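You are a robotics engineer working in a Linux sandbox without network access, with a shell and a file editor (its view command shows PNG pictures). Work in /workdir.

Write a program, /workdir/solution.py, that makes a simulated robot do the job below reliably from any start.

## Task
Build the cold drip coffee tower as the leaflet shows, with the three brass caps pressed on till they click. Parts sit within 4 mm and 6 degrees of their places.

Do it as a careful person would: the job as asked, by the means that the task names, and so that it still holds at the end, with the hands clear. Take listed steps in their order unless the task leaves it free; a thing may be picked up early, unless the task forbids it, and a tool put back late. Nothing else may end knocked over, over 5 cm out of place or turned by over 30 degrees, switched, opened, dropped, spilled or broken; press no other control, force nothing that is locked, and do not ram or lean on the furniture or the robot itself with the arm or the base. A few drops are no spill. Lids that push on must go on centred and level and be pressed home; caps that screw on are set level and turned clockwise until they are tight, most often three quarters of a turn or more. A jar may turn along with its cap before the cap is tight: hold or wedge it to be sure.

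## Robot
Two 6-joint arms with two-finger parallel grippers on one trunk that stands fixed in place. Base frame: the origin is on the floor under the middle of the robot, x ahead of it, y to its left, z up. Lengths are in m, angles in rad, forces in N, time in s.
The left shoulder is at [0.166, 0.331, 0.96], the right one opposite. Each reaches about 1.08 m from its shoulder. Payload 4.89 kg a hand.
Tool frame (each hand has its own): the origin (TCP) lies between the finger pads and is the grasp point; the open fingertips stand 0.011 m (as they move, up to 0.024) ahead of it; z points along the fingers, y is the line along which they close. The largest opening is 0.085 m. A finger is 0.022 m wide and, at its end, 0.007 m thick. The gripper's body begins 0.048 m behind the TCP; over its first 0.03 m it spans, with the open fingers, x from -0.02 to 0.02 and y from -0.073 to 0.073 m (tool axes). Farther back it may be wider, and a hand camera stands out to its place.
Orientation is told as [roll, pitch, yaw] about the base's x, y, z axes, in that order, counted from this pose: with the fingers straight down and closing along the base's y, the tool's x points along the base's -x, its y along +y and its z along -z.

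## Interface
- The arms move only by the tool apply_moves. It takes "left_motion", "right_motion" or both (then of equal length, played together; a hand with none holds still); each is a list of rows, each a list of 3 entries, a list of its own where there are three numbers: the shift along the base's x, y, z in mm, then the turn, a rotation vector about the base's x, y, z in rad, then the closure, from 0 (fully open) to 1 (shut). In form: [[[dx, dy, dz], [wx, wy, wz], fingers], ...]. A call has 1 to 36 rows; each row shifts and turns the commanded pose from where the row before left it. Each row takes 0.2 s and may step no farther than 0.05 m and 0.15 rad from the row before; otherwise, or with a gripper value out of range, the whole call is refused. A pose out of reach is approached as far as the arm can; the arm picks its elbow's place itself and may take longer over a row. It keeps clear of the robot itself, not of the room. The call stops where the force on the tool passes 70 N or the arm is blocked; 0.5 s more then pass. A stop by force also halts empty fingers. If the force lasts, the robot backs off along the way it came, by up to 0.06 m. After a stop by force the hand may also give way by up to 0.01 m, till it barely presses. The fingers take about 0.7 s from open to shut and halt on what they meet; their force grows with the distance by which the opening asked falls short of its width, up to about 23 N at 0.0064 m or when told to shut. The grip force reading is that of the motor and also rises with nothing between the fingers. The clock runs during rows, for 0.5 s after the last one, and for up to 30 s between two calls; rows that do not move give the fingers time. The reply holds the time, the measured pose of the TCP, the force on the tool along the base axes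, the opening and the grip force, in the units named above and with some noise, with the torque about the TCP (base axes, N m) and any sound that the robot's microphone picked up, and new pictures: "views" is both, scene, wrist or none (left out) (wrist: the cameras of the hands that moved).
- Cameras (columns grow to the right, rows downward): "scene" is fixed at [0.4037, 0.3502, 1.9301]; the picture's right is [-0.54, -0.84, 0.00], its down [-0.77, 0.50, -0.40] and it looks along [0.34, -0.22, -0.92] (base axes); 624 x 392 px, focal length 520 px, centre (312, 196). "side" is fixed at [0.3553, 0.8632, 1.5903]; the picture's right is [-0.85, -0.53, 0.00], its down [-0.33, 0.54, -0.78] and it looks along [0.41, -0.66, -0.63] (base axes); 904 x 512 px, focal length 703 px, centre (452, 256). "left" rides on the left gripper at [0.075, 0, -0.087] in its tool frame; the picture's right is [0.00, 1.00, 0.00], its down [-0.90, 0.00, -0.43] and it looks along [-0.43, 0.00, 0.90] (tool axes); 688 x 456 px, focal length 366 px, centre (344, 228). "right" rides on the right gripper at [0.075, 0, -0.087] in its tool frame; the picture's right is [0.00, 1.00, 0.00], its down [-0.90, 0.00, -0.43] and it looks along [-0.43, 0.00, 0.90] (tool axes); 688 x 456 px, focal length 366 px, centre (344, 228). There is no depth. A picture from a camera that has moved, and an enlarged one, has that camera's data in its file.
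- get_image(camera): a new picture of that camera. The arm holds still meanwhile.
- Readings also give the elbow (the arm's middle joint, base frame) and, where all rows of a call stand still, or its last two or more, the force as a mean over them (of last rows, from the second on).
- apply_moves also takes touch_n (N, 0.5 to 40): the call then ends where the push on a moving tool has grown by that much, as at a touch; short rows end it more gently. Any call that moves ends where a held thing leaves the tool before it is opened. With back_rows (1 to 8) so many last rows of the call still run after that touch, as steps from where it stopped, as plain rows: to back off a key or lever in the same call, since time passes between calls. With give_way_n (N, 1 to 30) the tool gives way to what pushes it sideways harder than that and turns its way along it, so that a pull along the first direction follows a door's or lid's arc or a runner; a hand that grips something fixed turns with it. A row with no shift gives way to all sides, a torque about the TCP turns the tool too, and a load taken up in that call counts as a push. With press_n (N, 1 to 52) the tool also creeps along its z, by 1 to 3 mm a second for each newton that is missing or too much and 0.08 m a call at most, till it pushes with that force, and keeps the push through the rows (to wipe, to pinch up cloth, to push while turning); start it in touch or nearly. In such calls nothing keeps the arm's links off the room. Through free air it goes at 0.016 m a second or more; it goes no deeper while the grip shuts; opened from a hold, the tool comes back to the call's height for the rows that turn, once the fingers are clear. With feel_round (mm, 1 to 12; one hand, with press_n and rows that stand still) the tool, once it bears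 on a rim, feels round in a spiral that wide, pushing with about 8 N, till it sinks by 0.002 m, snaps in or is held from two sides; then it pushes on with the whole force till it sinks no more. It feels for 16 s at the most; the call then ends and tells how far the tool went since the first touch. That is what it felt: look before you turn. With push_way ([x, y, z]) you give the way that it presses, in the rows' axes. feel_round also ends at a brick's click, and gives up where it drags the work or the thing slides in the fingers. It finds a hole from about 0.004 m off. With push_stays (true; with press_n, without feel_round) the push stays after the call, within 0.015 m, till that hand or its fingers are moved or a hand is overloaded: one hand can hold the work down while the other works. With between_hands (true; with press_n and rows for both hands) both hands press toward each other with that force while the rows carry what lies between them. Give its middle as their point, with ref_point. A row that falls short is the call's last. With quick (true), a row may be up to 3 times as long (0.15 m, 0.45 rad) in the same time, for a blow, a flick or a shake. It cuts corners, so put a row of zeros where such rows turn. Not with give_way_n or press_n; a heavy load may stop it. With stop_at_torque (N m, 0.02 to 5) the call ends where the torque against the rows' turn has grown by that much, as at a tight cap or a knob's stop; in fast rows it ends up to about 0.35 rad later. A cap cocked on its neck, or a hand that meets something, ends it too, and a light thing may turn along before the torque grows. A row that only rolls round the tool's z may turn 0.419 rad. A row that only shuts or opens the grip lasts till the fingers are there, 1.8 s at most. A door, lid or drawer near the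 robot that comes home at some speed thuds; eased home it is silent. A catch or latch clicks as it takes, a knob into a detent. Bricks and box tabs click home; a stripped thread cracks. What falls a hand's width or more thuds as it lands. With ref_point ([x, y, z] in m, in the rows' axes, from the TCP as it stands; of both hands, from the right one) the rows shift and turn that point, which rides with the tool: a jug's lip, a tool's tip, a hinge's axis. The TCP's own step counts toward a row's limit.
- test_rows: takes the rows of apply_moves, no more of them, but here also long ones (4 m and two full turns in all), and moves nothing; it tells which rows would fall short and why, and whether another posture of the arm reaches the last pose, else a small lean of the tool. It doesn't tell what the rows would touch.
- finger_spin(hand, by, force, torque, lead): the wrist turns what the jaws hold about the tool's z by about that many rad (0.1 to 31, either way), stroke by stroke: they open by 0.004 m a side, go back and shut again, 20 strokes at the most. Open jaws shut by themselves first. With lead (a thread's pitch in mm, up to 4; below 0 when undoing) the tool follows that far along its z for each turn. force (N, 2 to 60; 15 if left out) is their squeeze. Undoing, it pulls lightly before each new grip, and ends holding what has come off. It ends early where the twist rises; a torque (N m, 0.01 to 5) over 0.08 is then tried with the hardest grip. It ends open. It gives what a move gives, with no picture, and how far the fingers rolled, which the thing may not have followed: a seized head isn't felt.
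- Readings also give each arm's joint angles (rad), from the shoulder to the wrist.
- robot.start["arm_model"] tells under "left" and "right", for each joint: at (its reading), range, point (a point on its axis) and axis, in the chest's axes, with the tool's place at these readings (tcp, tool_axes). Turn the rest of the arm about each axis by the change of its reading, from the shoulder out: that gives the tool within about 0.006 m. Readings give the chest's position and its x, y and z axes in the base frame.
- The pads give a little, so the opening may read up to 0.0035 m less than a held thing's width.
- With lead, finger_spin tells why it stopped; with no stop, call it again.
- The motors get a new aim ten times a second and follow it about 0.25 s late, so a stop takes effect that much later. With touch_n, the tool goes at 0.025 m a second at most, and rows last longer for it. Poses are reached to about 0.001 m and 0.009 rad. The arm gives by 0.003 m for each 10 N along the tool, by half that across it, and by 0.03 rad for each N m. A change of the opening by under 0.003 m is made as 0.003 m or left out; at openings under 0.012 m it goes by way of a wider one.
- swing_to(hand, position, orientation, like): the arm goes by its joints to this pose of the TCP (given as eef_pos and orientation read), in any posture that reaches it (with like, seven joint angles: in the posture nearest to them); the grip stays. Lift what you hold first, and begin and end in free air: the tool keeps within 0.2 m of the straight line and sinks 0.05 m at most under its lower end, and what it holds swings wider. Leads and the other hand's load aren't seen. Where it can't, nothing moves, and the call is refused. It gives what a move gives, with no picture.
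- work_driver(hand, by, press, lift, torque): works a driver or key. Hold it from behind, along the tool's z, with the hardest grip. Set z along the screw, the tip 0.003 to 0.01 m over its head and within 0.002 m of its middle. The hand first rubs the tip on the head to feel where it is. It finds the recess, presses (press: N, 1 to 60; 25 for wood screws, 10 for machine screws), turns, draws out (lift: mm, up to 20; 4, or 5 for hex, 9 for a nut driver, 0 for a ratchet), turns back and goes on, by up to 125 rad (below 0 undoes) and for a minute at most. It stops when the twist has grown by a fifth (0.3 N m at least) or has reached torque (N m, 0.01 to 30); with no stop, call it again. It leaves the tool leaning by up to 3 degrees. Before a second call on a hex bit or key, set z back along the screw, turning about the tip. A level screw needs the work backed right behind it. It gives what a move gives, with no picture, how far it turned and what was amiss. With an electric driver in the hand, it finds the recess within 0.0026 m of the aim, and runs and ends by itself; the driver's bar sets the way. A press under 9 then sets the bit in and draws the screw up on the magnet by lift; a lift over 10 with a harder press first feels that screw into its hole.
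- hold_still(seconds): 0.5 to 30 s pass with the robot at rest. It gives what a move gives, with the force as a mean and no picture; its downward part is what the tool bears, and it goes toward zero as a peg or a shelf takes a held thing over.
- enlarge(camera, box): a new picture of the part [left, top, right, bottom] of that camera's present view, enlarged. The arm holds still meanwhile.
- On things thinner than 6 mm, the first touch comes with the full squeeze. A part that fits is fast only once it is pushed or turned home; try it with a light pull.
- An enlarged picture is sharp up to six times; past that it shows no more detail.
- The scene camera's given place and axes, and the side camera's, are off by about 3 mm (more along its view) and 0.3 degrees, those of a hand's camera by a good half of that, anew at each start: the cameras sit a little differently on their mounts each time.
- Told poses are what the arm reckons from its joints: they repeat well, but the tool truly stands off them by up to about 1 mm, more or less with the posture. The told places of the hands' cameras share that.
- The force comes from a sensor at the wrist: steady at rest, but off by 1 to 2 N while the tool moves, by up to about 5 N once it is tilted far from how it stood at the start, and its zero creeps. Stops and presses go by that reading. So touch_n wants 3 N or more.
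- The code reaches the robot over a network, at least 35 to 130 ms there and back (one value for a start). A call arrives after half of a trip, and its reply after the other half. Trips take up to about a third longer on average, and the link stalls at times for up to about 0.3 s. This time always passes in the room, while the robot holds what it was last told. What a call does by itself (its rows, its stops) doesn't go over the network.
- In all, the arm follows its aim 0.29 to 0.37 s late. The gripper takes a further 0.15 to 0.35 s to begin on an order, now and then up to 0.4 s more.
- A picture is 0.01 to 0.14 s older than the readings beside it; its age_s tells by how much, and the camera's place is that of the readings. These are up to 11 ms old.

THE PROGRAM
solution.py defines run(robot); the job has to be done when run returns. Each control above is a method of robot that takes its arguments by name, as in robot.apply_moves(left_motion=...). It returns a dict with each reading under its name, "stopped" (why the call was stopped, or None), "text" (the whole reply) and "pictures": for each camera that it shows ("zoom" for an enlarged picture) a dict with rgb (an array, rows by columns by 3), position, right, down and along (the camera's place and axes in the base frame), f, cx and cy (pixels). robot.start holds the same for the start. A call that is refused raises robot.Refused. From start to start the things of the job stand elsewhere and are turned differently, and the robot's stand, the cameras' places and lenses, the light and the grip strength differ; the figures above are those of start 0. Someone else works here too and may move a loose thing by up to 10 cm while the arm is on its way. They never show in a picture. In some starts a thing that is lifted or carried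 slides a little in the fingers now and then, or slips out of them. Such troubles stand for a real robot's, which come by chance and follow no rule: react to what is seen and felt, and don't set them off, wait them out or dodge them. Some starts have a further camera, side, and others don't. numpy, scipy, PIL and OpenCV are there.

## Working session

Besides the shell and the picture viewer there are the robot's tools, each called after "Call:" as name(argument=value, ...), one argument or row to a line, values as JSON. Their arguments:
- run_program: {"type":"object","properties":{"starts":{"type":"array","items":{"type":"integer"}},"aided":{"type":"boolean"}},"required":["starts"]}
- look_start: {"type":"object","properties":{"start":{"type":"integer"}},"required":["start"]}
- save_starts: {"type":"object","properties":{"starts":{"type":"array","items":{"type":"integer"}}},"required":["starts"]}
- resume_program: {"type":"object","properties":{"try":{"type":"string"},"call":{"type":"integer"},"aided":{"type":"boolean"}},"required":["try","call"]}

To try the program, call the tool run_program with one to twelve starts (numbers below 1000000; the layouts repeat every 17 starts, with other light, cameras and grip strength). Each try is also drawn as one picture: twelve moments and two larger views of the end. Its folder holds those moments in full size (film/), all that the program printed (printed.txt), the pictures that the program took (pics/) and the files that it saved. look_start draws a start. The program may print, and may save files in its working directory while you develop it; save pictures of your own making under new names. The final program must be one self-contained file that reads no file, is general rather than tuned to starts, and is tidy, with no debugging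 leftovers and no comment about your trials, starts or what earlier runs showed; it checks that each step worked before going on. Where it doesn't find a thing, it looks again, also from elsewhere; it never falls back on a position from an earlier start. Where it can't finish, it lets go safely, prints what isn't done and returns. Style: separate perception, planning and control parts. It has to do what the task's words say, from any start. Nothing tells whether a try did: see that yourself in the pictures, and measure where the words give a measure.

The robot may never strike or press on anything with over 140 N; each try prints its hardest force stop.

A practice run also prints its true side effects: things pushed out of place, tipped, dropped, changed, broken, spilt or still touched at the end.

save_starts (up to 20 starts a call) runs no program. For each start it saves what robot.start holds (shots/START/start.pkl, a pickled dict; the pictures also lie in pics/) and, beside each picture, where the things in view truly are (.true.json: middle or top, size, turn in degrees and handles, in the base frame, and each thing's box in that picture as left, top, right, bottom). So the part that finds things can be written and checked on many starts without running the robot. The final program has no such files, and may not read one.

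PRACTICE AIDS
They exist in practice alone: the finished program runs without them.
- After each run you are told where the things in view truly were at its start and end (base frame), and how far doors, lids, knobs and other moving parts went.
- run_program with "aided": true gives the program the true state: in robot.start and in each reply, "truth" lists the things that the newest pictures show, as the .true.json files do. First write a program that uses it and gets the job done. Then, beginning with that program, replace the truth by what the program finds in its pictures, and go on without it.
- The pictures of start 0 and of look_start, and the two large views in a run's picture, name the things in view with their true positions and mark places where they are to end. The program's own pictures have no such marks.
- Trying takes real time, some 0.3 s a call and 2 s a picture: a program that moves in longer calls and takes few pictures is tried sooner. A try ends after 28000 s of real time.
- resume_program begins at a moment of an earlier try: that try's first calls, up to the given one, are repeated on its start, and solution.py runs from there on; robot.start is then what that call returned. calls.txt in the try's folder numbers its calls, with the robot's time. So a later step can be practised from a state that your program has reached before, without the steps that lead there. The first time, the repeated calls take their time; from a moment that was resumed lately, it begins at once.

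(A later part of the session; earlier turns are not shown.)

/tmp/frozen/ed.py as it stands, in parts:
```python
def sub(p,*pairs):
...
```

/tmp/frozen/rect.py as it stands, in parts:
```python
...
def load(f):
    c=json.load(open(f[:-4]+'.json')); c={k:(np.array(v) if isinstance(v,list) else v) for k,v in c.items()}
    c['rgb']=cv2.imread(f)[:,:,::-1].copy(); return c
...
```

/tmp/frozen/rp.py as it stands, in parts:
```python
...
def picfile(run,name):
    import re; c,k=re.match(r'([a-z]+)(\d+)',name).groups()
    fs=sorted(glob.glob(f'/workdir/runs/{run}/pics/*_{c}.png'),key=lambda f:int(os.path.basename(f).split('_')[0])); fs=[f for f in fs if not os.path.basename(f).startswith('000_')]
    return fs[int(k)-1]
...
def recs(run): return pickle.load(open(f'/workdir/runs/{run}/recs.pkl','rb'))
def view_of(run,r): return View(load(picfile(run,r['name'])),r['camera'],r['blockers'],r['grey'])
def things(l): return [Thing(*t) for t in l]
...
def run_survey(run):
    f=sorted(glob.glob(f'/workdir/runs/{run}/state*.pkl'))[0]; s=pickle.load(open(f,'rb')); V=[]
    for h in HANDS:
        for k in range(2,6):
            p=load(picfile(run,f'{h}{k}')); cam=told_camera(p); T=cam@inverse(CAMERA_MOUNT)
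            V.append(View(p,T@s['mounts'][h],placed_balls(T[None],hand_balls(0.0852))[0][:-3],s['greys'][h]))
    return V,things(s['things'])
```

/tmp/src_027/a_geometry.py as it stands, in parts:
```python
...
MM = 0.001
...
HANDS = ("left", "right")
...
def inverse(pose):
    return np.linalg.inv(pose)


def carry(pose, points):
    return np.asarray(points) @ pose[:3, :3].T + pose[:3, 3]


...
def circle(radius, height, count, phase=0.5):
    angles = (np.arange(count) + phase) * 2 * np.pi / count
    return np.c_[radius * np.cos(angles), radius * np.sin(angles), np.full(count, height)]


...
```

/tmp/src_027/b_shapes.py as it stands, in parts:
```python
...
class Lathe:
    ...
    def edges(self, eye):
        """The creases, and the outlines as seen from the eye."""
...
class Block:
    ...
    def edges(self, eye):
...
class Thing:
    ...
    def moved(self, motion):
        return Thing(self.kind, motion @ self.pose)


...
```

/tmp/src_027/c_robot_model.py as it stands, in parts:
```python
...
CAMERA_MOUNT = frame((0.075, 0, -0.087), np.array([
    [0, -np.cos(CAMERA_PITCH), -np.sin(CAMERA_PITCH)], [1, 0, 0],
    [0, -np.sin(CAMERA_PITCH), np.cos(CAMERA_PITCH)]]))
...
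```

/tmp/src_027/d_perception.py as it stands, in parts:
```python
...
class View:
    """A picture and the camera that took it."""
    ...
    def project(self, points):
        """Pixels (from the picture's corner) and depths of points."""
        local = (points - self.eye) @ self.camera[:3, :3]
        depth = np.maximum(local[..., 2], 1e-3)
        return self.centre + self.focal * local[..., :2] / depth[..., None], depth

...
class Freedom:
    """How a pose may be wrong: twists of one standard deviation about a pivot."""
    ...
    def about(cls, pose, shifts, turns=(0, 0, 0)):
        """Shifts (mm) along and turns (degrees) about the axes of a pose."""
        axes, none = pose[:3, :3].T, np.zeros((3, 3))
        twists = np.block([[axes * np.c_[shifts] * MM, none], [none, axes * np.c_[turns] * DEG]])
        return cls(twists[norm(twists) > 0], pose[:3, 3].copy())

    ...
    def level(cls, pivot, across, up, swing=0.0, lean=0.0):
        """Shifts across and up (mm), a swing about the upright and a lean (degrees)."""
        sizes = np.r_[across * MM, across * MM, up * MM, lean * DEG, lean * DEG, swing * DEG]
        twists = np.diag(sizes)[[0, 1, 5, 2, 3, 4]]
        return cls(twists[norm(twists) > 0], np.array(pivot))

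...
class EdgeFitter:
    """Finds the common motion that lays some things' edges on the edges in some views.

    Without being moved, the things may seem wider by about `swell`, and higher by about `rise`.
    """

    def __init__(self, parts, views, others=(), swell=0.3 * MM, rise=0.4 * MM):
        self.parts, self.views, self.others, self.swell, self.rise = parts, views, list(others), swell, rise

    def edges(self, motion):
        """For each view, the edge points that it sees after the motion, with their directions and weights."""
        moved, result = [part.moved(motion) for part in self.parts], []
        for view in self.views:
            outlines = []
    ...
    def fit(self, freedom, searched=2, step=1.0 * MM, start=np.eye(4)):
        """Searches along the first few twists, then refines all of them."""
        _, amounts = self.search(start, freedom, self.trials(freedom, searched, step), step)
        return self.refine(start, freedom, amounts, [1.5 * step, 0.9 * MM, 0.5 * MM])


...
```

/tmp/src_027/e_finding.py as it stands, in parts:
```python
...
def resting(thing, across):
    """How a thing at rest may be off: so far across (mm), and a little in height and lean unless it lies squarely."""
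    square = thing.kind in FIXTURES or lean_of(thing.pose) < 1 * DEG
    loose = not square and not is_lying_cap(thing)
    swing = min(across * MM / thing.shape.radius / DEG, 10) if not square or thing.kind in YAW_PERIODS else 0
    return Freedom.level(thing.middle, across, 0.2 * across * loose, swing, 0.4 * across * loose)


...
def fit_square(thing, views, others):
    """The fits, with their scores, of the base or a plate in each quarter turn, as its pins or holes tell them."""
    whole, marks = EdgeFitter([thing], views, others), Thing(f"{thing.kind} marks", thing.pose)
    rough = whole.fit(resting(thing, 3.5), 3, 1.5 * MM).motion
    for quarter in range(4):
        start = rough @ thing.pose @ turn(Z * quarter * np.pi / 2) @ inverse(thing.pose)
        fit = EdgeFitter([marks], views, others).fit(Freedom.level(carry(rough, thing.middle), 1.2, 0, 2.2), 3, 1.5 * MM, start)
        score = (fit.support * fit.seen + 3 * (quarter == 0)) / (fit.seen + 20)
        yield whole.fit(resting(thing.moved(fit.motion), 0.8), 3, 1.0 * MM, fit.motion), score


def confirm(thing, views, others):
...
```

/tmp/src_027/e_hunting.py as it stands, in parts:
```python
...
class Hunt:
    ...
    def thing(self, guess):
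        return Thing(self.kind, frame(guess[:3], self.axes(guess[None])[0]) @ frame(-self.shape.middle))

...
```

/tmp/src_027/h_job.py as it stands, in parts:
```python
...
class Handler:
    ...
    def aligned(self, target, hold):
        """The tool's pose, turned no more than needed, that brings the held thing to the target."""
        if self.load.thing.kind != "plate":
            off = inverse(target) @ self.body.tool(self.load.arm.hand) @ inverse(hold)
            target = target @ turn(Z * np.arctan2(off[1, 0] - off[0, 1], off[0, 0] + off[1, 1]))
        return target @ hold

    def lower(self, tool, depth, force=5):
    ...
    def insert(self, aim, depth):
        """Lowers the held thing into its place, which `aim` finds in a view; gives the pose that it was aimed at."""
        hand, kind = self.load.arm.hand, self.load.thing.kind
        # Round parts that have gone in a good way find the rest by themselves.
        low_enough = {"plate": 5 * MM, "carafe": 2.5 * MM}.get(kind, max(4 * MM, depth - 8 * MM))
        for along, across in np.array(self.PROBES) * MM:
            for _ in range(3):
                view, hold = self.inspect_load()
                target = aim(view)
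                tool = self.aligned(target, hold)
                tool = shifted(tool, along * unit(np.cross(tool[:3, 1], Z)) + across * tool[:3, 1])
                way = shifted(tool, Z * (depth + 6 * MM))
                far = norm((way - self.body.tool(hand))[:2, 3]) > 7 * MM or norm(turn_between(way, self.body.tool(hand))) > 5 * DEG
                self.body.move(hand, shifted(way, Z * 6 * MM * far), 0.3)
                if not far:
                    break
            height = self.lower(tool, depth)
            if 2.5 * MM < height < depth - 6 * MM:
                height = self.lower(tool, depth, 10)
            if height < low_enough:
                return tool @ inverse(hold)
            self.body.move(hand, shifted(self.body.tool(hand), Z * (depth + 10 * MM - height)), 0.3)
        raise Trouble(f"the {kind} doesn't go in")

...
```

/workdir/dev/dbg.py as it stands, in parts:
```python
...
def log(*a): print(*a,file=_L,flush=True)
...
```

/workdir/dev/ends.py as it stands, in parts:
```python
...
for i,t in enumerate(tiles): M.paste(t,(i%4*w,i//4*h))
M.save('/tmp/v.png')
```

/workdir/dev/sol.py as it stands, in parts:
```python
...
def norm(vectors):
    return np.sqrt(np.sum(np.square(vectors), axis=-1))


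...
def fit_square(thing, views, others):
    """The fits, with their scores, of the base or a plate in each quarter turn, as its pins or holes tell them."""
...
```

```bash
cd /workdir && cat > /tmp/m2.py <<'E'
import sys; sys.path.insert(0,'/workdir/dev')
from rp import *
import re,time
for run in sorted(os.path.basename(d) for d in glob.glob('/workdir/runs/027_*')+glob.glob('/workdir/runs/023_*')):
    V,T=run_survey(run); L=open(f'/workdir/runs/{run}/log.txt').read(); out=[]; t0=time.time()
    for h,vs in zip(HANDS,(V[:4],V[4:])):
        dz=[float(m.split()[-1]) for m in re.findall(r'hand %s\d+ plate 1 d \[([^\]]*)\]'%h,L)]
        res=[]
        for th in T:
            if th.kind in('plate','base','glass rack','post rack'):
                ot=[t for t in T if t is not th]
                f=EdgeFitter([th],vs,ot,rise=0).fit(Freedom.level(th.middle,1,2,0.3),1)
                if f.seen>100: res.append('%s %.1f(%.2f,%d)'%(th.kind[:5],f.motion[2,3]/MM,f.support,f.seen))
        out.append('%s [%s] %s'%(h[0],np.round(np.median(dz),1) if dz else '-',' '.join(res)))
    print(run[-7:],' | '.join(out),'%.1fs'%(time.time()-t0),flush=True)
E
OMP_NUM_THREADS=1 python /tmp/m2.py
```

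```text
start17 l [-0.4] base -1.7(0.84,1009) plate -2.4(0.90,763) plate -1.7(0.91,700) glass -2.2(0.88,228) post  -2.2(0.87,381) | r [-] base -0.1(0.78,585) plate -0.1(0.95,187) glass 0.2(0.89,851) 1.1s
start18 l [-0.5] base -0.9(0.84,1129) plate -2.1(0.96,708) plate -2.7(0.93,801) glass -1.4(0.87,338) post  -3.4(0.82,387) | r [-] base -1.1(0.79,468) glass -1.2(0.89,911) 1.1s
start19 l [-0.6] base -0.9(0.84,835) plate -0.9(0.95,775) plate -0.9(0.94,712) glass -1.1(0.86,111) post  -1.3(0.89,414) | r [-] base -0.0(0.83,693) plate 0.3(0.98,262) plate -0.6(0.99,118) glass 0.8(0.92,902) 1.2s
start20 l [-0.3] base -1.8(0.85,1133) plate -2.1(0.97,811) plate -1.9(0.95,708) glass -2.3(0.88,302) post  -2.5(0.82,393) | r [-] base 1.1(0.79,561) plate 2.0(0.92,125) glass 0.5(0.90,845) 1.2s
start21 l [-0.8] base 0.1(0.79,1026) plate -0.5(0.86,792) plate -0.9(0.87,712) glass -0.2(0.86,216) post  -1.1(0.79,381) | r [-] base 0.2(0.76,745) plate -0.2(0.94,191) glass 0.4(0.89,658) 1.3s
start22 l [-0.2] base 0.3(0.85,1105) plate 0.6(0.94,787) plate -0.5(0.93,712) glass 0.2(0.95,210) post  -0.7(0.78,377) | r [-] base -0.7(0.76,617) plate -0.6(0.89,204) glass 0.6(0.83,763) 1.2s
start23 l [-0.2] base -1.1(0.83,712) plate -1.3(0.95,745) plate -1.4(0.94,700) post  -1.5(0.91,409) | r [-] base 0.6(0.85,916) plate 0.1(0.98,274) plate 0.5(0.98,122) glass -0.0(0.91,887) 1.2s
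start24 l [-0.2] base -2.0(0.78,734) plate -1.9(0.85,719) plate -1.7(0.86,675) post  -1.7(0.79,385) | r [-0.3] base -1.1(0.79,1047) plate -2.1(0.85,339) plate -1.4(0.85,195) glass -0.3(0.85,917) 1.2s
start25 l [-0.4] base -0.7(0.83,1095) plate -1.2(0.93,774) plate -1.4(0.94,700) glass -0.2(0.87,221) post  -1.8(0.82,379) | r [-] base -0.1(0.80,546) plate -0.3(0.90,178) glass 0.2(0.86,821) 1.1s
start26 l [-0.4] base -2.0(0.78,1034) plate -2.6(0.85,768) plate -1.9(0.84,704) glass -2.8(0.80,224) post  -2.3(0.83,381) | r [-] base 0.6(0.76,728) plate 0.1(0.87,204) glass 0.6(0.91,870) 1.2s
start27 l [-0.4] base -0.6(0.81,922) plate -0.8(0.86,779) plate -0.9(0.88,719) glass -1.4(0.87,234) post  -1.2(0.79,380) | r [-] base 0.6(0.81,706) plate 1.4(0.92,196) glass 1.2(0.89,883) 1.2s
start28 l [-0.8] base -1.5(0.83,1012) plate -1.7(0.93,776) plate -1.5(0.94,700) glass -2.6(0.87,225) post  -2.0(0.82,381) | r [-] base -0.1(0.83,664) plate 0.3(0.96,188) glass 0.5(0.90,954) 1.2s
start37 l [-0.5] base -2.3(0.83,1153) plate -2.6(0.94,806) plate -2.0(0.92,710) glass -2.9(0.75,324) post  -2.5(0.84,394) | r [-] base -1.5(0.81,563) plate -2.2(0.91,138) glass -1.1(0.90,894) 1.2s
start38 l [0.0] base -0.7(0.82,1034) plate -1.0(0.95,773) plate -0.9(0.94,718) glass -0.7(0.91,222) post  -1.5(0.83,379) | r [-] base 0.1(0.78,742) plate -0.4(0.96,174) glass 0.2(0.86,747) 1.1s
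start39 l [-0.8] base -1.9(0.80,1105) plate -2.6(0.90,770) plate -1.8(0.92,700) glass -2.2(0.92,222) post  -2.1(0.84,381) | r [-] base 0.2(0.77,623) plate -0.3(0.94,189) glass -0.0(0.85,806) 1.2s
start40 l [-0.9] base -1.4(0.81,756) plate -1.6(0.93,761) plate -1.3(0.92,705) glass -1.3(0.81,116) post  -1.5(0.92,413) | r [-] base -0.2(0.82,901) plate -0.8(0.96,271) plate -1.2(0.96,122) glass 0.4(0.92,871) 1.2s
start41 l [0.4] base -1.6(0.77,737) plate -1.4(0.84,717) plate -1.3(0.83,672) post  -0.7(0.78,388) | r [-0.4] base -0.1(0.82,1037) plate -0.7(0.88,340) plate -0.8(0.90,192) glass 0.3(0.87,906) 1.1s
start42 l [-0.1] base -1.3(0.83,1101) plate -1.7(0.91,761) plate -1.3(0.90,700) glass -1.7(0.88,221) post  -1.6(0.84,383) | r [-] base 0.7(0.77,557) plate 0.6(0.90,200) glass -0.5(0.79,799) 1.1s
start43 l [-2.5] base -2.2(0.82,1039) plate -3.1(0.93,773) plate -1.9(0.91,700) glass -3.8(0.84,245) post  -2.9(0.90,381) | r [-] base -0.4(0.75,725) plate -0.5(0.93,188) glass -0.3(0.92,867) 1.1s
start44 l [-0.5] base -1.4(0.80,881) plate -1.4(0.82,771) plate -1.8(0.82,700) glass -2.2(0.78,221) post  -1.5(0.85,381) | r [-] base 0.9(0.83,699) plate 1.4(0.96,182) glass 1.0(0.92,856) 1.1s
start45 l [-] base -0.7(0.80,1015) plate -0.8(0.89,781) plate -1.4(0.87,705) glass -0.6(0.80,225) post  -1.0(0.75,381) | r [-] base 1.7(0.81,643) plate 2.2(0.95,161) glass 1.2(0.91,869) 1.1s
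start46 l [-0.4] base -1.9(0.80,992) plate -2.7(0.91,768) plate -1.8(0.90,704) glass -1.8(0.88,229) post  -2.6(0.81,378) | r [-] base -1.0(0.74,741) plate -2.9(0.89,194) glass -1.1(0.80,821) 1.2s
start47 l [0.0] base -0.9(0.80,716) plate -1.0(0.91,769) plate -1.0(0.89,716) glass -1.3(0.83,104) post  -1.9(0.84,414) | r [-] base 0.0(0.83,723) plate -1.9(0.95,258) plate -1.8(0.93,116) glass 0.2(0.90,905) 1.1s
start48 l [-0.6] base -0.7(0.81,1079) plate -1.5(0.90,767) plate -1.4(0.91,700) glass -1.5(0.87,220) post  -2.0(0.81,383) | r [-] base -1.0(0.78,629) plate -2.1(0.97,185) glass -0.2(0.79,793) 1.1s
```

```bash
cd /workdir && cat > /tmp/m3.py <<'E'
import sys; sys.path.insert(0,'/workdir/dev')
from rp import *
import re,time
for run in sorted(os.path.basename(d) for d in glob.glob('/workdir/runs/027_*')+glob.glob('/workdir/runs/023_*')):
    V,T=run_survey(run); R=recs(run); out=[]
    th=[t for t in T if t.kind in('plate','base')]
    f=EdgeFitter(th,V[:4],[t for t in T if t not in th],rise=0).fit(Freedom.level(th[0].middle,1,2,0.1),1)
    out.append('survey %.1f'%(f.motion[2,3]/MM))
    for r in R:
        if r['parts'][-1][0]=='plate' and len(r['parts'])==1 and r['tag'][:3] in('pre','gra','ver') and r['name'].startswith('left'):
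            t=things(r['parts'])[0].moved(r['motion']); v=view_of(run,r)
            f=EdgeFitter([t],[v],things(r['others']),rise=0).fit(Freedom.level(t.middle,1,2,0.5),3)
            if len(out)<8: out.append('%s %.1f(%.2f)'%(r['tag'][:3],f.motion[2,3]/MM,f.support))
    print(run[-7:],' '.join(out),flush=True)
E
OMP_NUM_THREADS=1 python /tmp/m3.py
```

```text
start17 survey -1.8 pre -0.6(0.94) gra -1.0(0.96) ver -1.0(0.97)
start18 survey -1.9 pre -0.9(0.96) gra -0.7(0.97) ver -0.8(0.97)
start19 survey -0.9 pre -0.7(0.97) gra -1.0(0.99) ver -0.7(0.94) pre -0.6(0.98) gra -0.7(0.98) ver -0.8(0.97)
start20 survey -1.8 pre -0.5(0.95) gra -0.7(0.96) ver -1.0(0.97) pre -0.7(0.99) gra -0.5(0.92) ver -0.6(0.94)
start21 survey -0.5 pre -0.1(0.84) gra -0.7(0.94) ver -0.2(0.88) pre -0.4(0.87) gra -0.2(0.89) ver -0.1(0.95)
start22 survey 0.0 pre -0.1(0.97) gra -0.3(0.99) ver -0.1(0.96) pre -0.0(0.95) gra -0.3(0.99) ver 0.1(0.99) pre 0.1(0.96)
start23 survey -1.3 pre -0.2(0.98) gra -0.4(1.00) ver -0.6(0.95) pre -0.5(0.95) gra -0.4(0.94) ver -0.3(0.99) pre -0.9(0.98)
start24 survey -1.8 pre -0.3(0.94) gra -0.1(0.90) ver -0.3(0.91)
start25 survey -0.8 pre -0.3(0.94) gra -0.4(0.99) ver -0.2(0.96) pre -0.1(0.99) gra -0.4(0.94) ver -0.5(0.95) pre -0.2(0.99)
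start26 survey -2.0 pre -0.8(0.89) gra -1.0(0.91) ver -0.8(0.87) pre -0.8(0.84) gra -0.7(0.84) ver -0.8(0.91) pre -0.8(0.77)
start27 survey -0.7 pre -0.5(0.89) gra -0.8(0.96) ver -0.4(0.94) pre -0.8(0.90) gra -0.5(0.91) ver -0.7(0.90) pre -0.5(0.93)
start28 survey -1.7 pre -0.6(0.91) gra -0.7(0.96) ver -0.8(0.94) pre -0.7(0.96) gra -0.5(0.91) ver -0.9(0.99)
start37 survey -2.3 pre -1.0(0.92) gra -0.6(0.97) ver -0.8(0.92) pre -0.8(0.95) gra -0.5(0.91) ver -0.3(0.93)
start38 survey -0.8 pre -0.2(0.96) gra -0.1(0.97) ver -0.2(0.96) pre -0.2(0.92) gra -0.6(0.98) ver -0.3(0.95)
start39 survey -1.9 pre -0.8(0.94) gra -0.5(1.00) ver -0.8(0.94) pre -0.9(0.91) gra -0.9(0.91) ver -0.5(0.89) pre -1.1(0.92)
start40 survey -1.5 pre -0.6(0.95) gra -0.8(1.00) ver -0.7(0.95) pre -0.9(0.95) gra -0.9(0.99) ver -0.9(0.97) pre -1.0(0.82)
start41 survey -1.4 pre 0.4(0.89) gra 0.5(0.88) ver -0.8(0.90)
start42 survey -1.2 pre -0.1(0.92) gra -0.3(0.97) ver -0.5(0.94) pre -0.5(0.94) gra -0.4(0.91) ver -0.2(0.97) pre -0.4(0.97)
start43 survey -2.2 pre -2.7(0.96) gra -2.7(0.94) ver -3.5(0.92) pre -0.3(0.36) pre -0.7(0.35) gra -0.7(0.28) ver -1.6(0.42)
start44 survey -1.6 pre -0.9(0.84) gra -0.8(0.96) ver -1.0(0.88) pre -1.1(0.87) gra -1.1(0.88) ver -1.0(0.88) pre -1.2(0.90)
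start45 survey -0.5
start46 survey -2.1 pre -0.3(0.93) gra -0.8(0.99) ver -0.8(0.92) pre -0.9(0.94) gra -0.8(0.94) ver -1.0(0.93) pre -0.8(0.86)
start47 survey -1.2 pre -0.2(0.94) gra -0.1(0.99) ver 0.1(0.95) pre -0.1(0.95) gra -0.1(0.94) ver -0.2(0.97)
start48 survey -1.3 pre -0.8(0.96) gra -1.1(0.97) ver -0.9(0.94) pre -0.8(0.96) gra -0.7(0.93) ver -1.1(0.95) pre -0.7(0.95)
```

```bash
cd /workdir && cat > /tmp/m4.py <<'E'
import sys; sys.path.insert(0,'/workdir/dev')
from rp import *
for run,h in (('027_start43','left'),('027_start44','left'),('023_start20','left'),('027_start37','left')):
    views=[View(load(picfile(run,f'{h}{k}')),CAMERA_MOUNT) for k in (1,2,3,4,5)]
    freedom = Freedom.about(CAMERA_MOUNT, (2, 2, 2.5), (0.15, 0.15, 0.15))
    for vs in [views[:3]]+[[v] for v in views]:
        F=EdgeFitter([Thing("pads", np.eye(4))], vs, swell=0, rise=0)
        fit=F.fit(freedom, searched=3, step=0.6 * MM)
        d=inverse(CAMERA_MOUNT)@inverse(fit.motion) @ CAMERA_MOUNT
        print(run,len(vs),np.round(d[:3,3]/MM,2),'%.2f'%fit.support)
    if run.endswith('43'):
        F=EdgeFitter([Thing("pads", np.eye(4))], views[:3], swell=0, rise=0); fit=F.fit(freedom, searched=3, step=0.6 * MM); tiles=[]
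        for view,p,d,w in F.edges(fit.motion)[:2]:
            k=4; im=cv2.resize(view.rgb,None,fx=k,fy=k,interpolation=cv2.INTER_CUBIC)
            px=view.project(carry(fit.motion,p))[0]*k
            for q in px: cv2.circle(im,tuple(map(int,q)),1,(0,255,0),-1)
            row=[]
            for sel in (px[:,0]<344*k,px[:,0]>344*k):
                c=px[sel].mean(0).astype(int); row.append(im[max(c[1]-260,0):max(c[1]-260,0)+520,c[0]-300:c[0]+300])
            tiles.append(np.hstack(row))
        cv2.imwrite('/tmp/v.png',np.vstack(tiles)[...,::-1])
E
OMP_NUM_THREADS=1 python /tmp/m4.py; grep -n "left_grip_width" runs/027_start43/*.txt | head -3; head -5 runs/027_start43/calls.txt | cut -c1-300
```

```text
027_start43 3 [ 0.28 -0.24  2.21] 0.99
027_start43 1 [ 0.26 -0.23  2.16] 0.97
027_start43 1 [ 0.28 -0.23  2.18] 1.00
027_start43 1 [ 0.28 -0.23  2.21] 0.99
027_start43 1 [ 0.27 -0.24  2.27] 0.97
027_start43 1 [ 0.27 -0.24  2.22] 0.95
027_start44 3 [0.04 0.35 2.27] 0.96
027_start44 1 [0.06 0.33 2.22] 0.93
027_start44 1 [0.08 0.33 2.18] 0.96
027_start44 1 [0.06 0.31 2.36] 0.97
027_start44 1 [0.05 0.3  2.31] 0.97
027_start44 1 [0.07 0.3  2.29] 0.92
023_start20 3 [-0.38  0.23  2.82] 0.98
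023_start20 1 [-0.39  0.28  2.78] 0.98
023_start20 1 [-0.38  0.24  2.79] 1.00
023_start20 1 [-0.38  0.24  2.82] 0.95
023_start20 1 [-0.39  0.23  2.81] 1.00
023_start20 1 [-0.38  0.29  2.72] 0.98
027_start37 3 [-0.48  0.78 -1.93] 0.97
027_start37 1 [-0.49  0.82 -2.02] 0.98
027_start37 1 [-0.47  0.76 -1.91] 0.99
027_start37 1 [-0.47  0.76 -1.83] 0.95
027_start37 1 [-0.48  0.75 -1.81] 0.98
027_start37 1 [-0.47  0.79 -1.86] 0.96
1 3.2 s apply_moves
2 3.3 s get_image
3 4.4 s apply_moves
4 5.4 s apply_moves
5 8.2 s apply_moves
```

View /tmp/v.png

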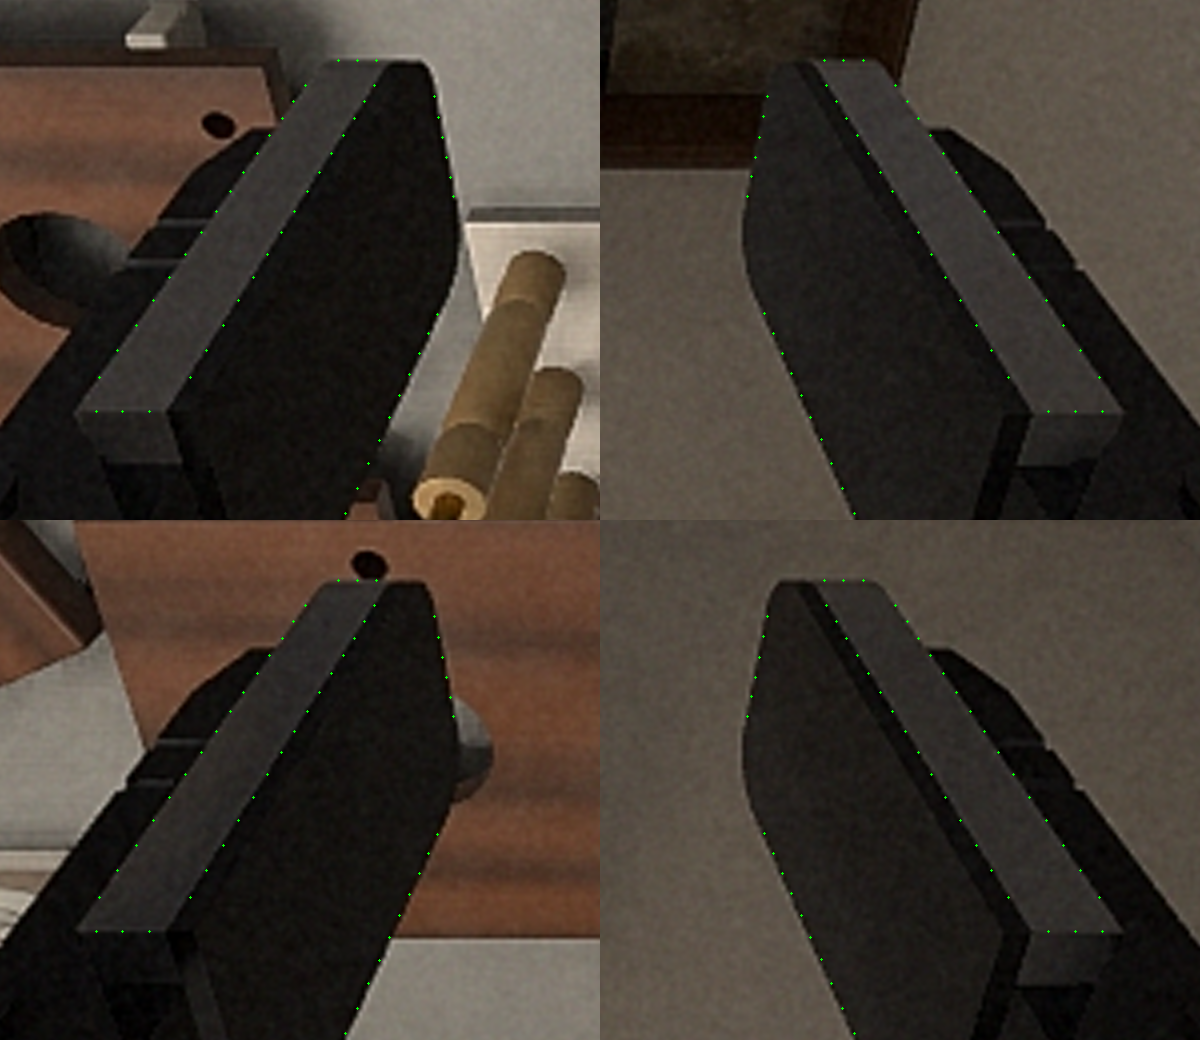

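```bash
cd /workdir && cat > /tmp/p3.py <<'E'
import sys; sys.path.insert(0,'/workdir/dev')
from rp import *
import sol
def yaw_of(p): return np.arctan2(p[1,0],p[0,0])
init=EdgeFitter.__init__
for run in sorted(os.path.basename(d) for d in glob.glob('/workdir/runs/027_*')+glob.glob('/workdir/runs/023_*')):
    R=recs(run); out=[]
    for r in [r for r in R if r['tag'].startswith('pre') and r['parts'][0][0]=='plate'][:3]:
        v=view_of(run,r); th=things(r['parts'])[0]; ot=things(r['others']); o=[]; ms=[]
        for rise in (0.4,2.5):
            EdgeFitter.__init__=lambda s,p,v,o=(),swell=0.3*MM,rise=rise*MM: init(s,p,v,o,swell,rise)
            fs=list(fit_square(th,[v],ot)); sc=np.array([s*f.support for f,s in fs]); k=sc.argmax(); ms.append(carry(fs[k][0].motion,th.middle))
            o.append('q%d %.2f x%.1f'%(k,fs[k][0].support,sc[k]/np.sort(sc)[-2]))
        out.append(' '.join(o)+' d%.1f'%(norm(ms[0]-ms[1])/MM))
    print(run[-7:],' | '.join(out),flush=True)
E
OMP_NUM_THREADS=1 python /tmp/p3.py
```

```text
start17 q0 0.95 x5.3 q0 0.95 x5.6 d0.2
start18 q0 0.97 x5.1 q0 0.95 x5.3 d0.3
start19 q0 0.98 x5.2 q0 0.97 x5.4 d0.2 | q0 0.99 x4.5 q0 0.99 x4.7 d0.2
start20 q0 0.96 x4.4 q0 0.95 x4.6 d0.1 | q0 0.98 x4.6 q0 0.98 x5.0 d0.2
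start21 q0 0.85 x4.4 q0 0.85 x4.2 d0.0 | q0 0.89 x6.5 q0 0.87 x5.1 d0.2
start22 q0 0.98 x6.3 q0 0.97 x6.3 d0.0 | q0 0.95 x5.8 q0 0.95 x6.1 d0.0 | q0 0.96 x5.0 q0 0.96 x5.0 d0.0
start23 q0 0.99 x4.9 q0 0.98 x4.7 d0.1 | q0 0.96 x5.1 q0 0.96 x5.0 d0.2 | q0 0.98 x4.3 q0 0.98 x4.2 d0.3
start24 q0 0.87 x5.6 q0 0.87 x5.7 d0.2 | q0 0.96 x7.0 q0 0.93 x6.7 d0.1 | q0 0.91 x6.2 q0 0.91 x5.4 d0.3
start25 q0 0.95 x5.1 q0 0.95 x4.2 d0.1 | q0 0.99 x5.5 q0 0.99 x5.7 d0.0 | q0 0.99 x5.8 q0 0.99 x6.5 d0.1
start26 q0 0.90 x6.0 q0 0.89 x5.8 d0.2 | q0 0.85 x6.7 q0 0.86 x6.6 d0.3 | q0 0.79 x5.8 q0 0.75 x5.4 d0.3
start27 q0 0.89 x5.6 q0 0.89 x5.3 d0.2 | q0 0.91 x6.1 q0 0.90 x6.0 d0.3 | q0 0.94 x6.2 q0 0.93 x6.1 d0.2
start28 q0 0.94 x5.1 q0 0.92 x5.1 d0.2 | q0 0.96 x6.1 q0 0.96 x5.6 d0.2
start37 q0 0.90 x4.9 q0 0.92 x4.6 d0.3 | q0 0.97 x5.7 q0 0.95 x5.6 d0.2
start38 q0 0.96 x5.7 q0 0.96 x5.4 d0.1 | q0 0.92 x4.9 q0 0.92 x4.6 d0.1
start39 q0 0.95 x6.0 q0 0.93 x5.5 d0.2 | q0 0.93 x7.6 q0 0.91 x5.9 d0.3 | q0 0.93 x4.9 q0 0.92 x4.9 d0.4
start40 q0 0.96 x5.1 q0 0.95 x5.3 d0.2 | q0 0.95 x5.3 q0 0.95 x5.1 d0.3 | q0 0.85 x4.6 q0 0.83 x3.6 d0.4
start41 q0 0.91 x4.0 q0 0.90 x4.0 d0.1 | q0 0.90 x6.0 q0 0.90 x5.9 d0.1 | q0 0.92 x4.8 q0 0.92 x5.0 d0.2
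start42 q0 0.92 x5.1 q0 0.92 x4.7 d0.0 | q0 0.96 x6.2 q0 0.94 x5.9 d0.2 | q0 0.97 x5.8 q0 0.97 x5.2 d0.1
start43 q0 0.77 x3.1 q0 0.96 x3.9 d0.6 | q0 0.52 x1.5 q0 0.99 x6.2 d1.4 | q3 0.54 x1.2 q3 0.96 x4.8 d3.1
start44 q0 0.84 x4.7 q0 0.84 x4.3 d0.3 | q0 0.84 x6.6 q0 0.87 x6.2 d0.4 | q0 0.91 x6.4 q0 0.90 x5.7 d0.4
start45 
start46 q0 0.93 x4.9 q0 0.93 x5.0 d0.1 | q0 0.97 x6.7 q0 0.94 x7.6 d0.3 | q0 0.87 x5.3 q0 0.86 x6.0 d0.3
start47 q0 0.94 x4.8 q0 0.94 x4.6 d0.1 | q0 0.95 x5.1 q0 0.95 x4.6 d0.0
start48 q0 0.96 x6.3 q0 0.96 x6.1 d0.2 | q0 0.97 x6.2 q0 0.96 x5.8 d0.3 | q0 0.95 x5.8 q0 0.95 x6.0 d0.2
```

```bash
cd /workdir && python - <<'E'
import sys; sys.path.insert(0,'dev')
from ed import sub
sub('src/d_perception.py',
('''    Without being moved, the things may seem wider by about `swell`, and higher by about `rise`.
    """
''','''    Without being moved, the things may seem wider by about `swell`, and higher by about `rise`;
    boards, whose size shows their height well, by six times that.
    """
'''),
('''        self.parts, self.views, self.others, self.swell, self.rise = parts, views, list(others), swell, rise
''','''        self.parts, self.views, self.others, self.swell = parts, views, list(others), swell
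        self.rise = rise * (6 if any(part.kind.startswith(("base", "plate")) for part in parts) else 1)
'''))
sub('src/e_finding.py',
('''        score = (fit.support * fit.seen + 3 * (quarter == 0)) / (fit.seen + 20)
        yield whole.fit(resting(thing.moved(fit.motion), 0.8), 3, 1.0 * MM, fit.motion), score
''','''        score = (fit.support * fit.seen + 3 * (quarter == 0)) / (fit.seen + 20)
        fit = whole.fit(resting(thing.moved(fit.motion), 0.8), 3, 1.0 * MM, fit.motion)
        yield fit, score * fit.support
'''))
sub('src/h_job.py',('''                return tool @ inverse(hold)
''','''                return target
'''))
E
grep -l "post slipped\|left the tool" runs/*/log.txt | while read f; do echo "== $f"; grep -n "left the tool\|slipped\|SEARCH" $f | cut -c1-260 | head -12; done | grep -v "^== runs/02[456]" | head -90
```

```text
== runs/014_start3/log.txt
123:    #136 t=285 {} | stopped in row 6 (right hand): the held thing left the tool; the commanded pose is now the measured one {} F [-0.1, 0.3, 0.0] z 903.6
124:  !! #136 the right hand didn't arrive (stopped in row 6 (right hand): the held thing left the tool; the commanded pose is now the measured one)
== runs/015_start3/log.txt
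98:    #141 t=316 {} | stopped in row 5 (left hand): the held thing left the tool {} F [0.9, 0.3, -0.8] z 850.3
99:  !! #141 the left hand didn't arrive (stopped in row 5 (left hand): the held thing left the tool; the commanded pose is now the measured one)
108:    #160 t=355 {} | stopped in row 5 (right hand): the held thing left the tool {'heard': 'thud'} F [0.9, -0.7, 0.8] z 931.7
109:  !! #160 the right hand didn't arrive (stopped in row 5 (right hand): the held thing left the tool; the commanded pose is now the measured one)
== runs/021_start10/log.txt
227:    #274 t=601 {} | stopped in row 5 (left hand): the held thing left the tool {} F [-0.1, 0.9, -1.3] z 805.4
228:  !! #274 the left hand didn't arrive (stopped in row 5 (left hand): the held thing left the tool; the commanded pose is now the measured one)
282:    #341 t=766 {} | stopped in row 5 (left hand): the held thing left the tool {} F [0.1, 0.9, -0.4] z 805.0
283:  !! #341 the left hand didn't arrive (stopped in row 5 (left hand): the held thing left the tool; the commanded pose is now the measured one)
== runs/021_start3/log.txt
49:    #77 t=171 {} | stopped in row 7 (left hand): the held thing left the tool {'heard': 'thud'} F [1.1, 1.2, -0.4] z 1057.4
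50:  !! #77 the left hand didn't arrive (stopped in row 7 (left hand): the held thing left the tool; the commanded pose is now the measured one)
== runs/021_start5/log.txt
273:    #327 t=703 {} | stopped in row 4 (left hand): the held thing left the tool {} F [1.9, 0.3, -0.4] z 871.8
274:  !! #327 the left hand didn't arrive (stopped in row 4 (left hand): the held thing left the tool; the commanded pose is now the measured one)
== runs/022_start14/log.txt
266:    #333 t=886 {} | stopped in row 18 (left hand): the held thing left the tool {'heard': 'thud'} F [-1.6, 0.4, -2.8] z 1086.2
267:  !! #333 the left hand didn't arrive (stopped in row 18 (left hand): the held thing left the tool; the commanded pose is now the measured one)
== runs/022_start3/log.txt
226:    #282 t=705 {} | stopped in row 13 (right hand): the held thing left the tool {} F [-0.7, 0.8, -0.5] z 784.2
227:  !! #282 the right hand didn't arrive (stopped in row 13 (right hand): the held thing left the tool; the commanded pose is now the measured one)
257:    #319 t=803 {} | stopped in row 19 (right hand): the held thing left the tool {} F [-0.2, -1.2, -0.2] z 796.2
258:  !! #319 the right hand didn't arrive (stopped in row 19 (right hand): the held thing left the tool; the commanded pose is now the measured one)
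== runs/022_start5/log.txt
284:    #362 t=897 {} | stopped in row 26 (right hand): the held thing left the tool {'heard': 'thud'} F [1.6, 3.0, 0.2] z 1201.2
285:  !! #362 the right hand didn't arrive (stopped in row 26 (right hand): the held thing left the tool; the commanded pose is now the measured one)
== runs/023_start18/log.txt
107:    #142 t=370 {} | stopped in row 5 (right hand): the held thing left the tool {} F [-0.3, -1.0, -0.6] z 896.0
108:  !! #142 the right hand didn't arrive (stopped in row 5 (right hand): the held thing left the tool; the commanded pose is now the measured one)
== runs/023_start19/log.txt
94:    #126 t=333 {} | stopped in row 6 (right hand): the held thing left the tool {} F [-0.2, -0.2, 0.7] z 942.4
95:  !! #126 the right hand didn't arrive (stopped in row 6 (right hand): the held thing left the tool; the commanded pose is now the measured one)
211:    #264 t=708 {} | stopped in row 6 (left hand): the held thing left the tool {} F [0.1, 0.2, 0.3] z 786.9
212:  !! #264 the left hand didn't arrive (stopped in row 6 (left hand): the held thing left the tool; the commanded pose is now the measured one)
== runs/023_start24/log.txt
206:    #261 t=651 {} | stopped in row 6 (left hand): the held thing left the tool {} F [0.6, 0.5, 0.0] z 821.6
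207:  !! #261 the left hand didn't arrive (stopped in row 6 (left hand): the held thing left the tool; the commanded pose is now the measured one)
== runs/023_start25/log.txt
106:    #141 t=356 {} | stopped in row 5 (right hand): the held thing left the tool {} F [0.1, 0.0, -0.6] z 865.0
107:  !! #141 the right hand didn't arrive (stopped in row 5 (right hand): the held thing left the tool; the commanded pose is now the measured one)
15:  SEARCH 37 ['carafe'] looks 1 found [('carafe', array([ 790.6, -111.4,  781. ]), 0)] truth [((0.791, -0.112, 0.781), 0)]
51:  SEARCH 77 ['funnel'] looks 10 found [] truth [((0.949, -0.261, 0.835), 0)]
134:  SEARCH 190 ['chamber'] looks 10 found [] truth [((0.954, -0.265, 0.816), 26)]
154:  SEARCH 231 ['short post'] looks 4 found [('short post', array([895.5, 309.7, 788.4]), 90)] truth [((0.896, 0.309, 0.788), 90)]
197:  SEARCH 289 ['short post'] looks 3 found [('short post', array([919.5, 308.3, 788.3]), 90)] truth [((0.92, 0.308, 0.789), 90)]
237:    #342 t=1045 {} | stopped in row 16 (right hand): the held thing left the tool {} F [-0.2, -0.5, -0.3] z 832.7
238:  !! #342 the right hand didn't arrive (stopped in row 16 (right hand): the held thing left the tool; the commanded pose is now the measured one)
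248:  SEARCH 349 ['cap'] looks 2 found [('cap', array([ 796.5, -198.2,  751. ]), 90)] truth []
278:  SEARCH 376 ['cap'] looks 10 found [] truth []
296:  SEARCH 421 ['cap'] looks 1 found [('cap', array([ 836.6, -193.1,  751. ]), 90)] truth []
337:  SEARCH 463 ['globe'] looks 3 found [('globe', array([1021.9,  -81. ,  781.2]), 70)] truth [((1.021, -0.081, 0.782), 69), ((0.874, -0.035, 1.085), 0)]
20:  SEARCH 41 carafe from [805.9  42.4 801.1] looks 2 cpu 10 found [(array([800.3,  42.6, 804.8]), 0)] truth [((0.803, 0.042, 0.803), 4)]
51:  SEARCH 85 funnel from [ 953.  -291.7  860.7] looks 2 cpu 12 found [(array([ 822. , -329.6,  757. ]), 48)] truth [((0.822, -0.329, 0.757), 48)]
98:    #147 t=389 {} | stopped in row 14 (left hand): the held thing left the tool {} F [-1.8, 1.6, -0.6] z 909.8
99:  !! #147 the left hand didn't arrive (stopped in row 14 (left hand): the held thing left the tool; the commanded pose is now the measured one)
122:  SEARCH 153 long post from [933.  398.6 820.9] looks 9 cpu 43 found [(array([904.1, 591.5, 738.5]), 90)] truth [((1.143, 0.696, 0.012), 90)]
9:    #30 t=65 {} | stopped in row 1 (left hand): the held thing left the tool {} F [0.9, 2.0, 2.1] z 864.7
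19:  SEARCH 36 carafe from [839.1  73.3 801. ] looks 2 cpu 10 found [(array([832.4,  50.2, 800.8]), 0)] truth [((0.833, 0.05, 0.801), 0)]
50:  SEARCH 79 funnel from [ 967.  -228.3  859.3] looks 2 cpu 13 found [(array([ 987.3, -184.3,  756.5]), 48)] truth [((0.988, -0.185, 0.757), 48)]
131:  SEARCH 173 chamber from [ 965.9 -115.9  912.6] looks 2 cpu 13 found [(array([1018.2,  -92.8,  771.2]), 82)] truth [((1.018, -0.094, 0.772), 84)]
222:  SEARCH 280 cap from [710.5 117.  753.2] looks 2 cpu 7 found [(array([721.3,  92.5, 750.5]), 90)] truth []
294:  SEARCH 377 globe from [ 889.4 -164.5  846.3] looks 2 cpu 13 found [(array([ 785. , -122.4,  778.9]), 68)] truth [((0.785, -0.123, 0.782), 68)]
343:  SEARCH 442 needle from [ 977.4 -336.1  863.8] looks 2 cpu 7 found [(array([1022. , -453. ,  746.5]), 86)] truth []
18:  SEARCH 36 carafe from [ 709.7 -112.8  781.1] looks 2 cpu 11 found [(array([ 710. , -112.4,  781.2]), 0)] truth [((0.71, -0.112, 0.781), 0)]
49:  SEARCH 80 funnel from [ 944.2 -252.5  826.1] looks 2 cpu 13 found [(array([ 944. , -253.4,  825.8]), 0)] truth [((0.944, -0.254, 0.826), 0)]
80:  SEARCH 124 long post from [726.  493.  821.2] looks 2 cpu 9 found [(array([725.4, 492.7, 820.9]), 0)] truth [((0.725, 0.493, 0.821), 0)]
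125:  SEARCH 179 long post from [929.  491.1 830.8] looks 2 cpu 8 found [(array([1060.2,  524.1,  750.8]), 90)] truth [((1.06, 0.525, 0.752), 90)]
133:    #198 t=536 {} | stopped in row 8 (left hand): the held thing left the tool {'heard': 'thud'} F [0.6, 0.2, -0.7] z 843.1
134:  !! #198 the left hand didn't arrive (stopped in row 8 (left hand): the held thing left the tool; the commanded pose is now the measured one)
142:  SEARCH 204 long post from [1031.5  473.   754.7] looks 2 cpu 8 found [(array([1017.1,  447.3,  748.6]), 90)] truth [((1.017, 0.448, 0.752), 90)]
231:  SEARCH 299 sieve from [801.3  17.7 937.9] looks 7 cpu 28 found [(array([ 634.2, -192.7,  766.1]), 84)] truth [((0.635, -0.194, 0.766), 85)]
262:  SEARCH 356 spreader from [ 893.4 -365.3  818.5] looks 2 cpu 9 found [(array([ 893.8, -357.2,  752.7]), 180)] truth [((0.894, -0.358, 0.752), 180)]
283:  SEARCH 381 spreader from [660.  -60.  767.5] looks 2 cpu 8 found [(array([682.4, -84.1, 752.3]), 0)] truth [((0.683, -0.084, 0.752), 0)]
327:  SEARCH 438 short post from [843.5 427.6 805.8] looks 2 cpu 11 found [(array([844.5, 428.7, 805.7]), 0)] truth [((0.844, 0.429, 0.806), 0)]
410:  SEARCH 533 cap from [798.2 -60.8 747.5] looks 2 cpu 11 found [(array([823.6, -99.1, 749.4]), 90)] truth []
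== runs/027_start37/log.txt
196:    #247 t=660 {} | stopped in row 5 (right hand): the held thing left the tool {} F [1.1, -0.9, 0.6] z 805.1
197:  !! #247 the right hand didn't arrive (stopped in row 5 (right hand): the held thing left the tool; the commanded pose is now the measured one)
205:  SEARCH 253 cap from [650.6 -46.1 747.7] looks 2 cpu 10 found [(array([632.8, -82.6, 750.9]), 90)] truth []
== runs/027_start39/log.txt
276:    #350 t=930 {} | stopped in row 19 (left hand): the held thing left the tool {'heard': 'thud'} F [-0.3, 1.1, 0.1] z 1090.4
277:  !! #350 the left hand didn't arrive (stopped in row 19 (left hand): the held thing left the tool; the commanded pose is now the measured one)
285:  SEARCH 356 stopper from [828.7 -78.9 762.5] looks 2 cpu 14 found [(array([822.1, -98.6, 749.2]), 0)] truth []
293:    #374 t=1014 {} | stopped in row 7 (right hand): the held thing left the tool {} F [2.2, 3.2, -1.1] z 797.9
294:  !! #374 the right hand didn't arrive (stopped in row 7 (right hand): the held thing left the tool; the commanded pose is now the measured one)
302:  SEARCH 380 stopper from [ 831.7 -207.7  749.5] looks 2 cpu 13 found [(array([ 822. , -159.7,  749.4]), 0)] truth []
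```

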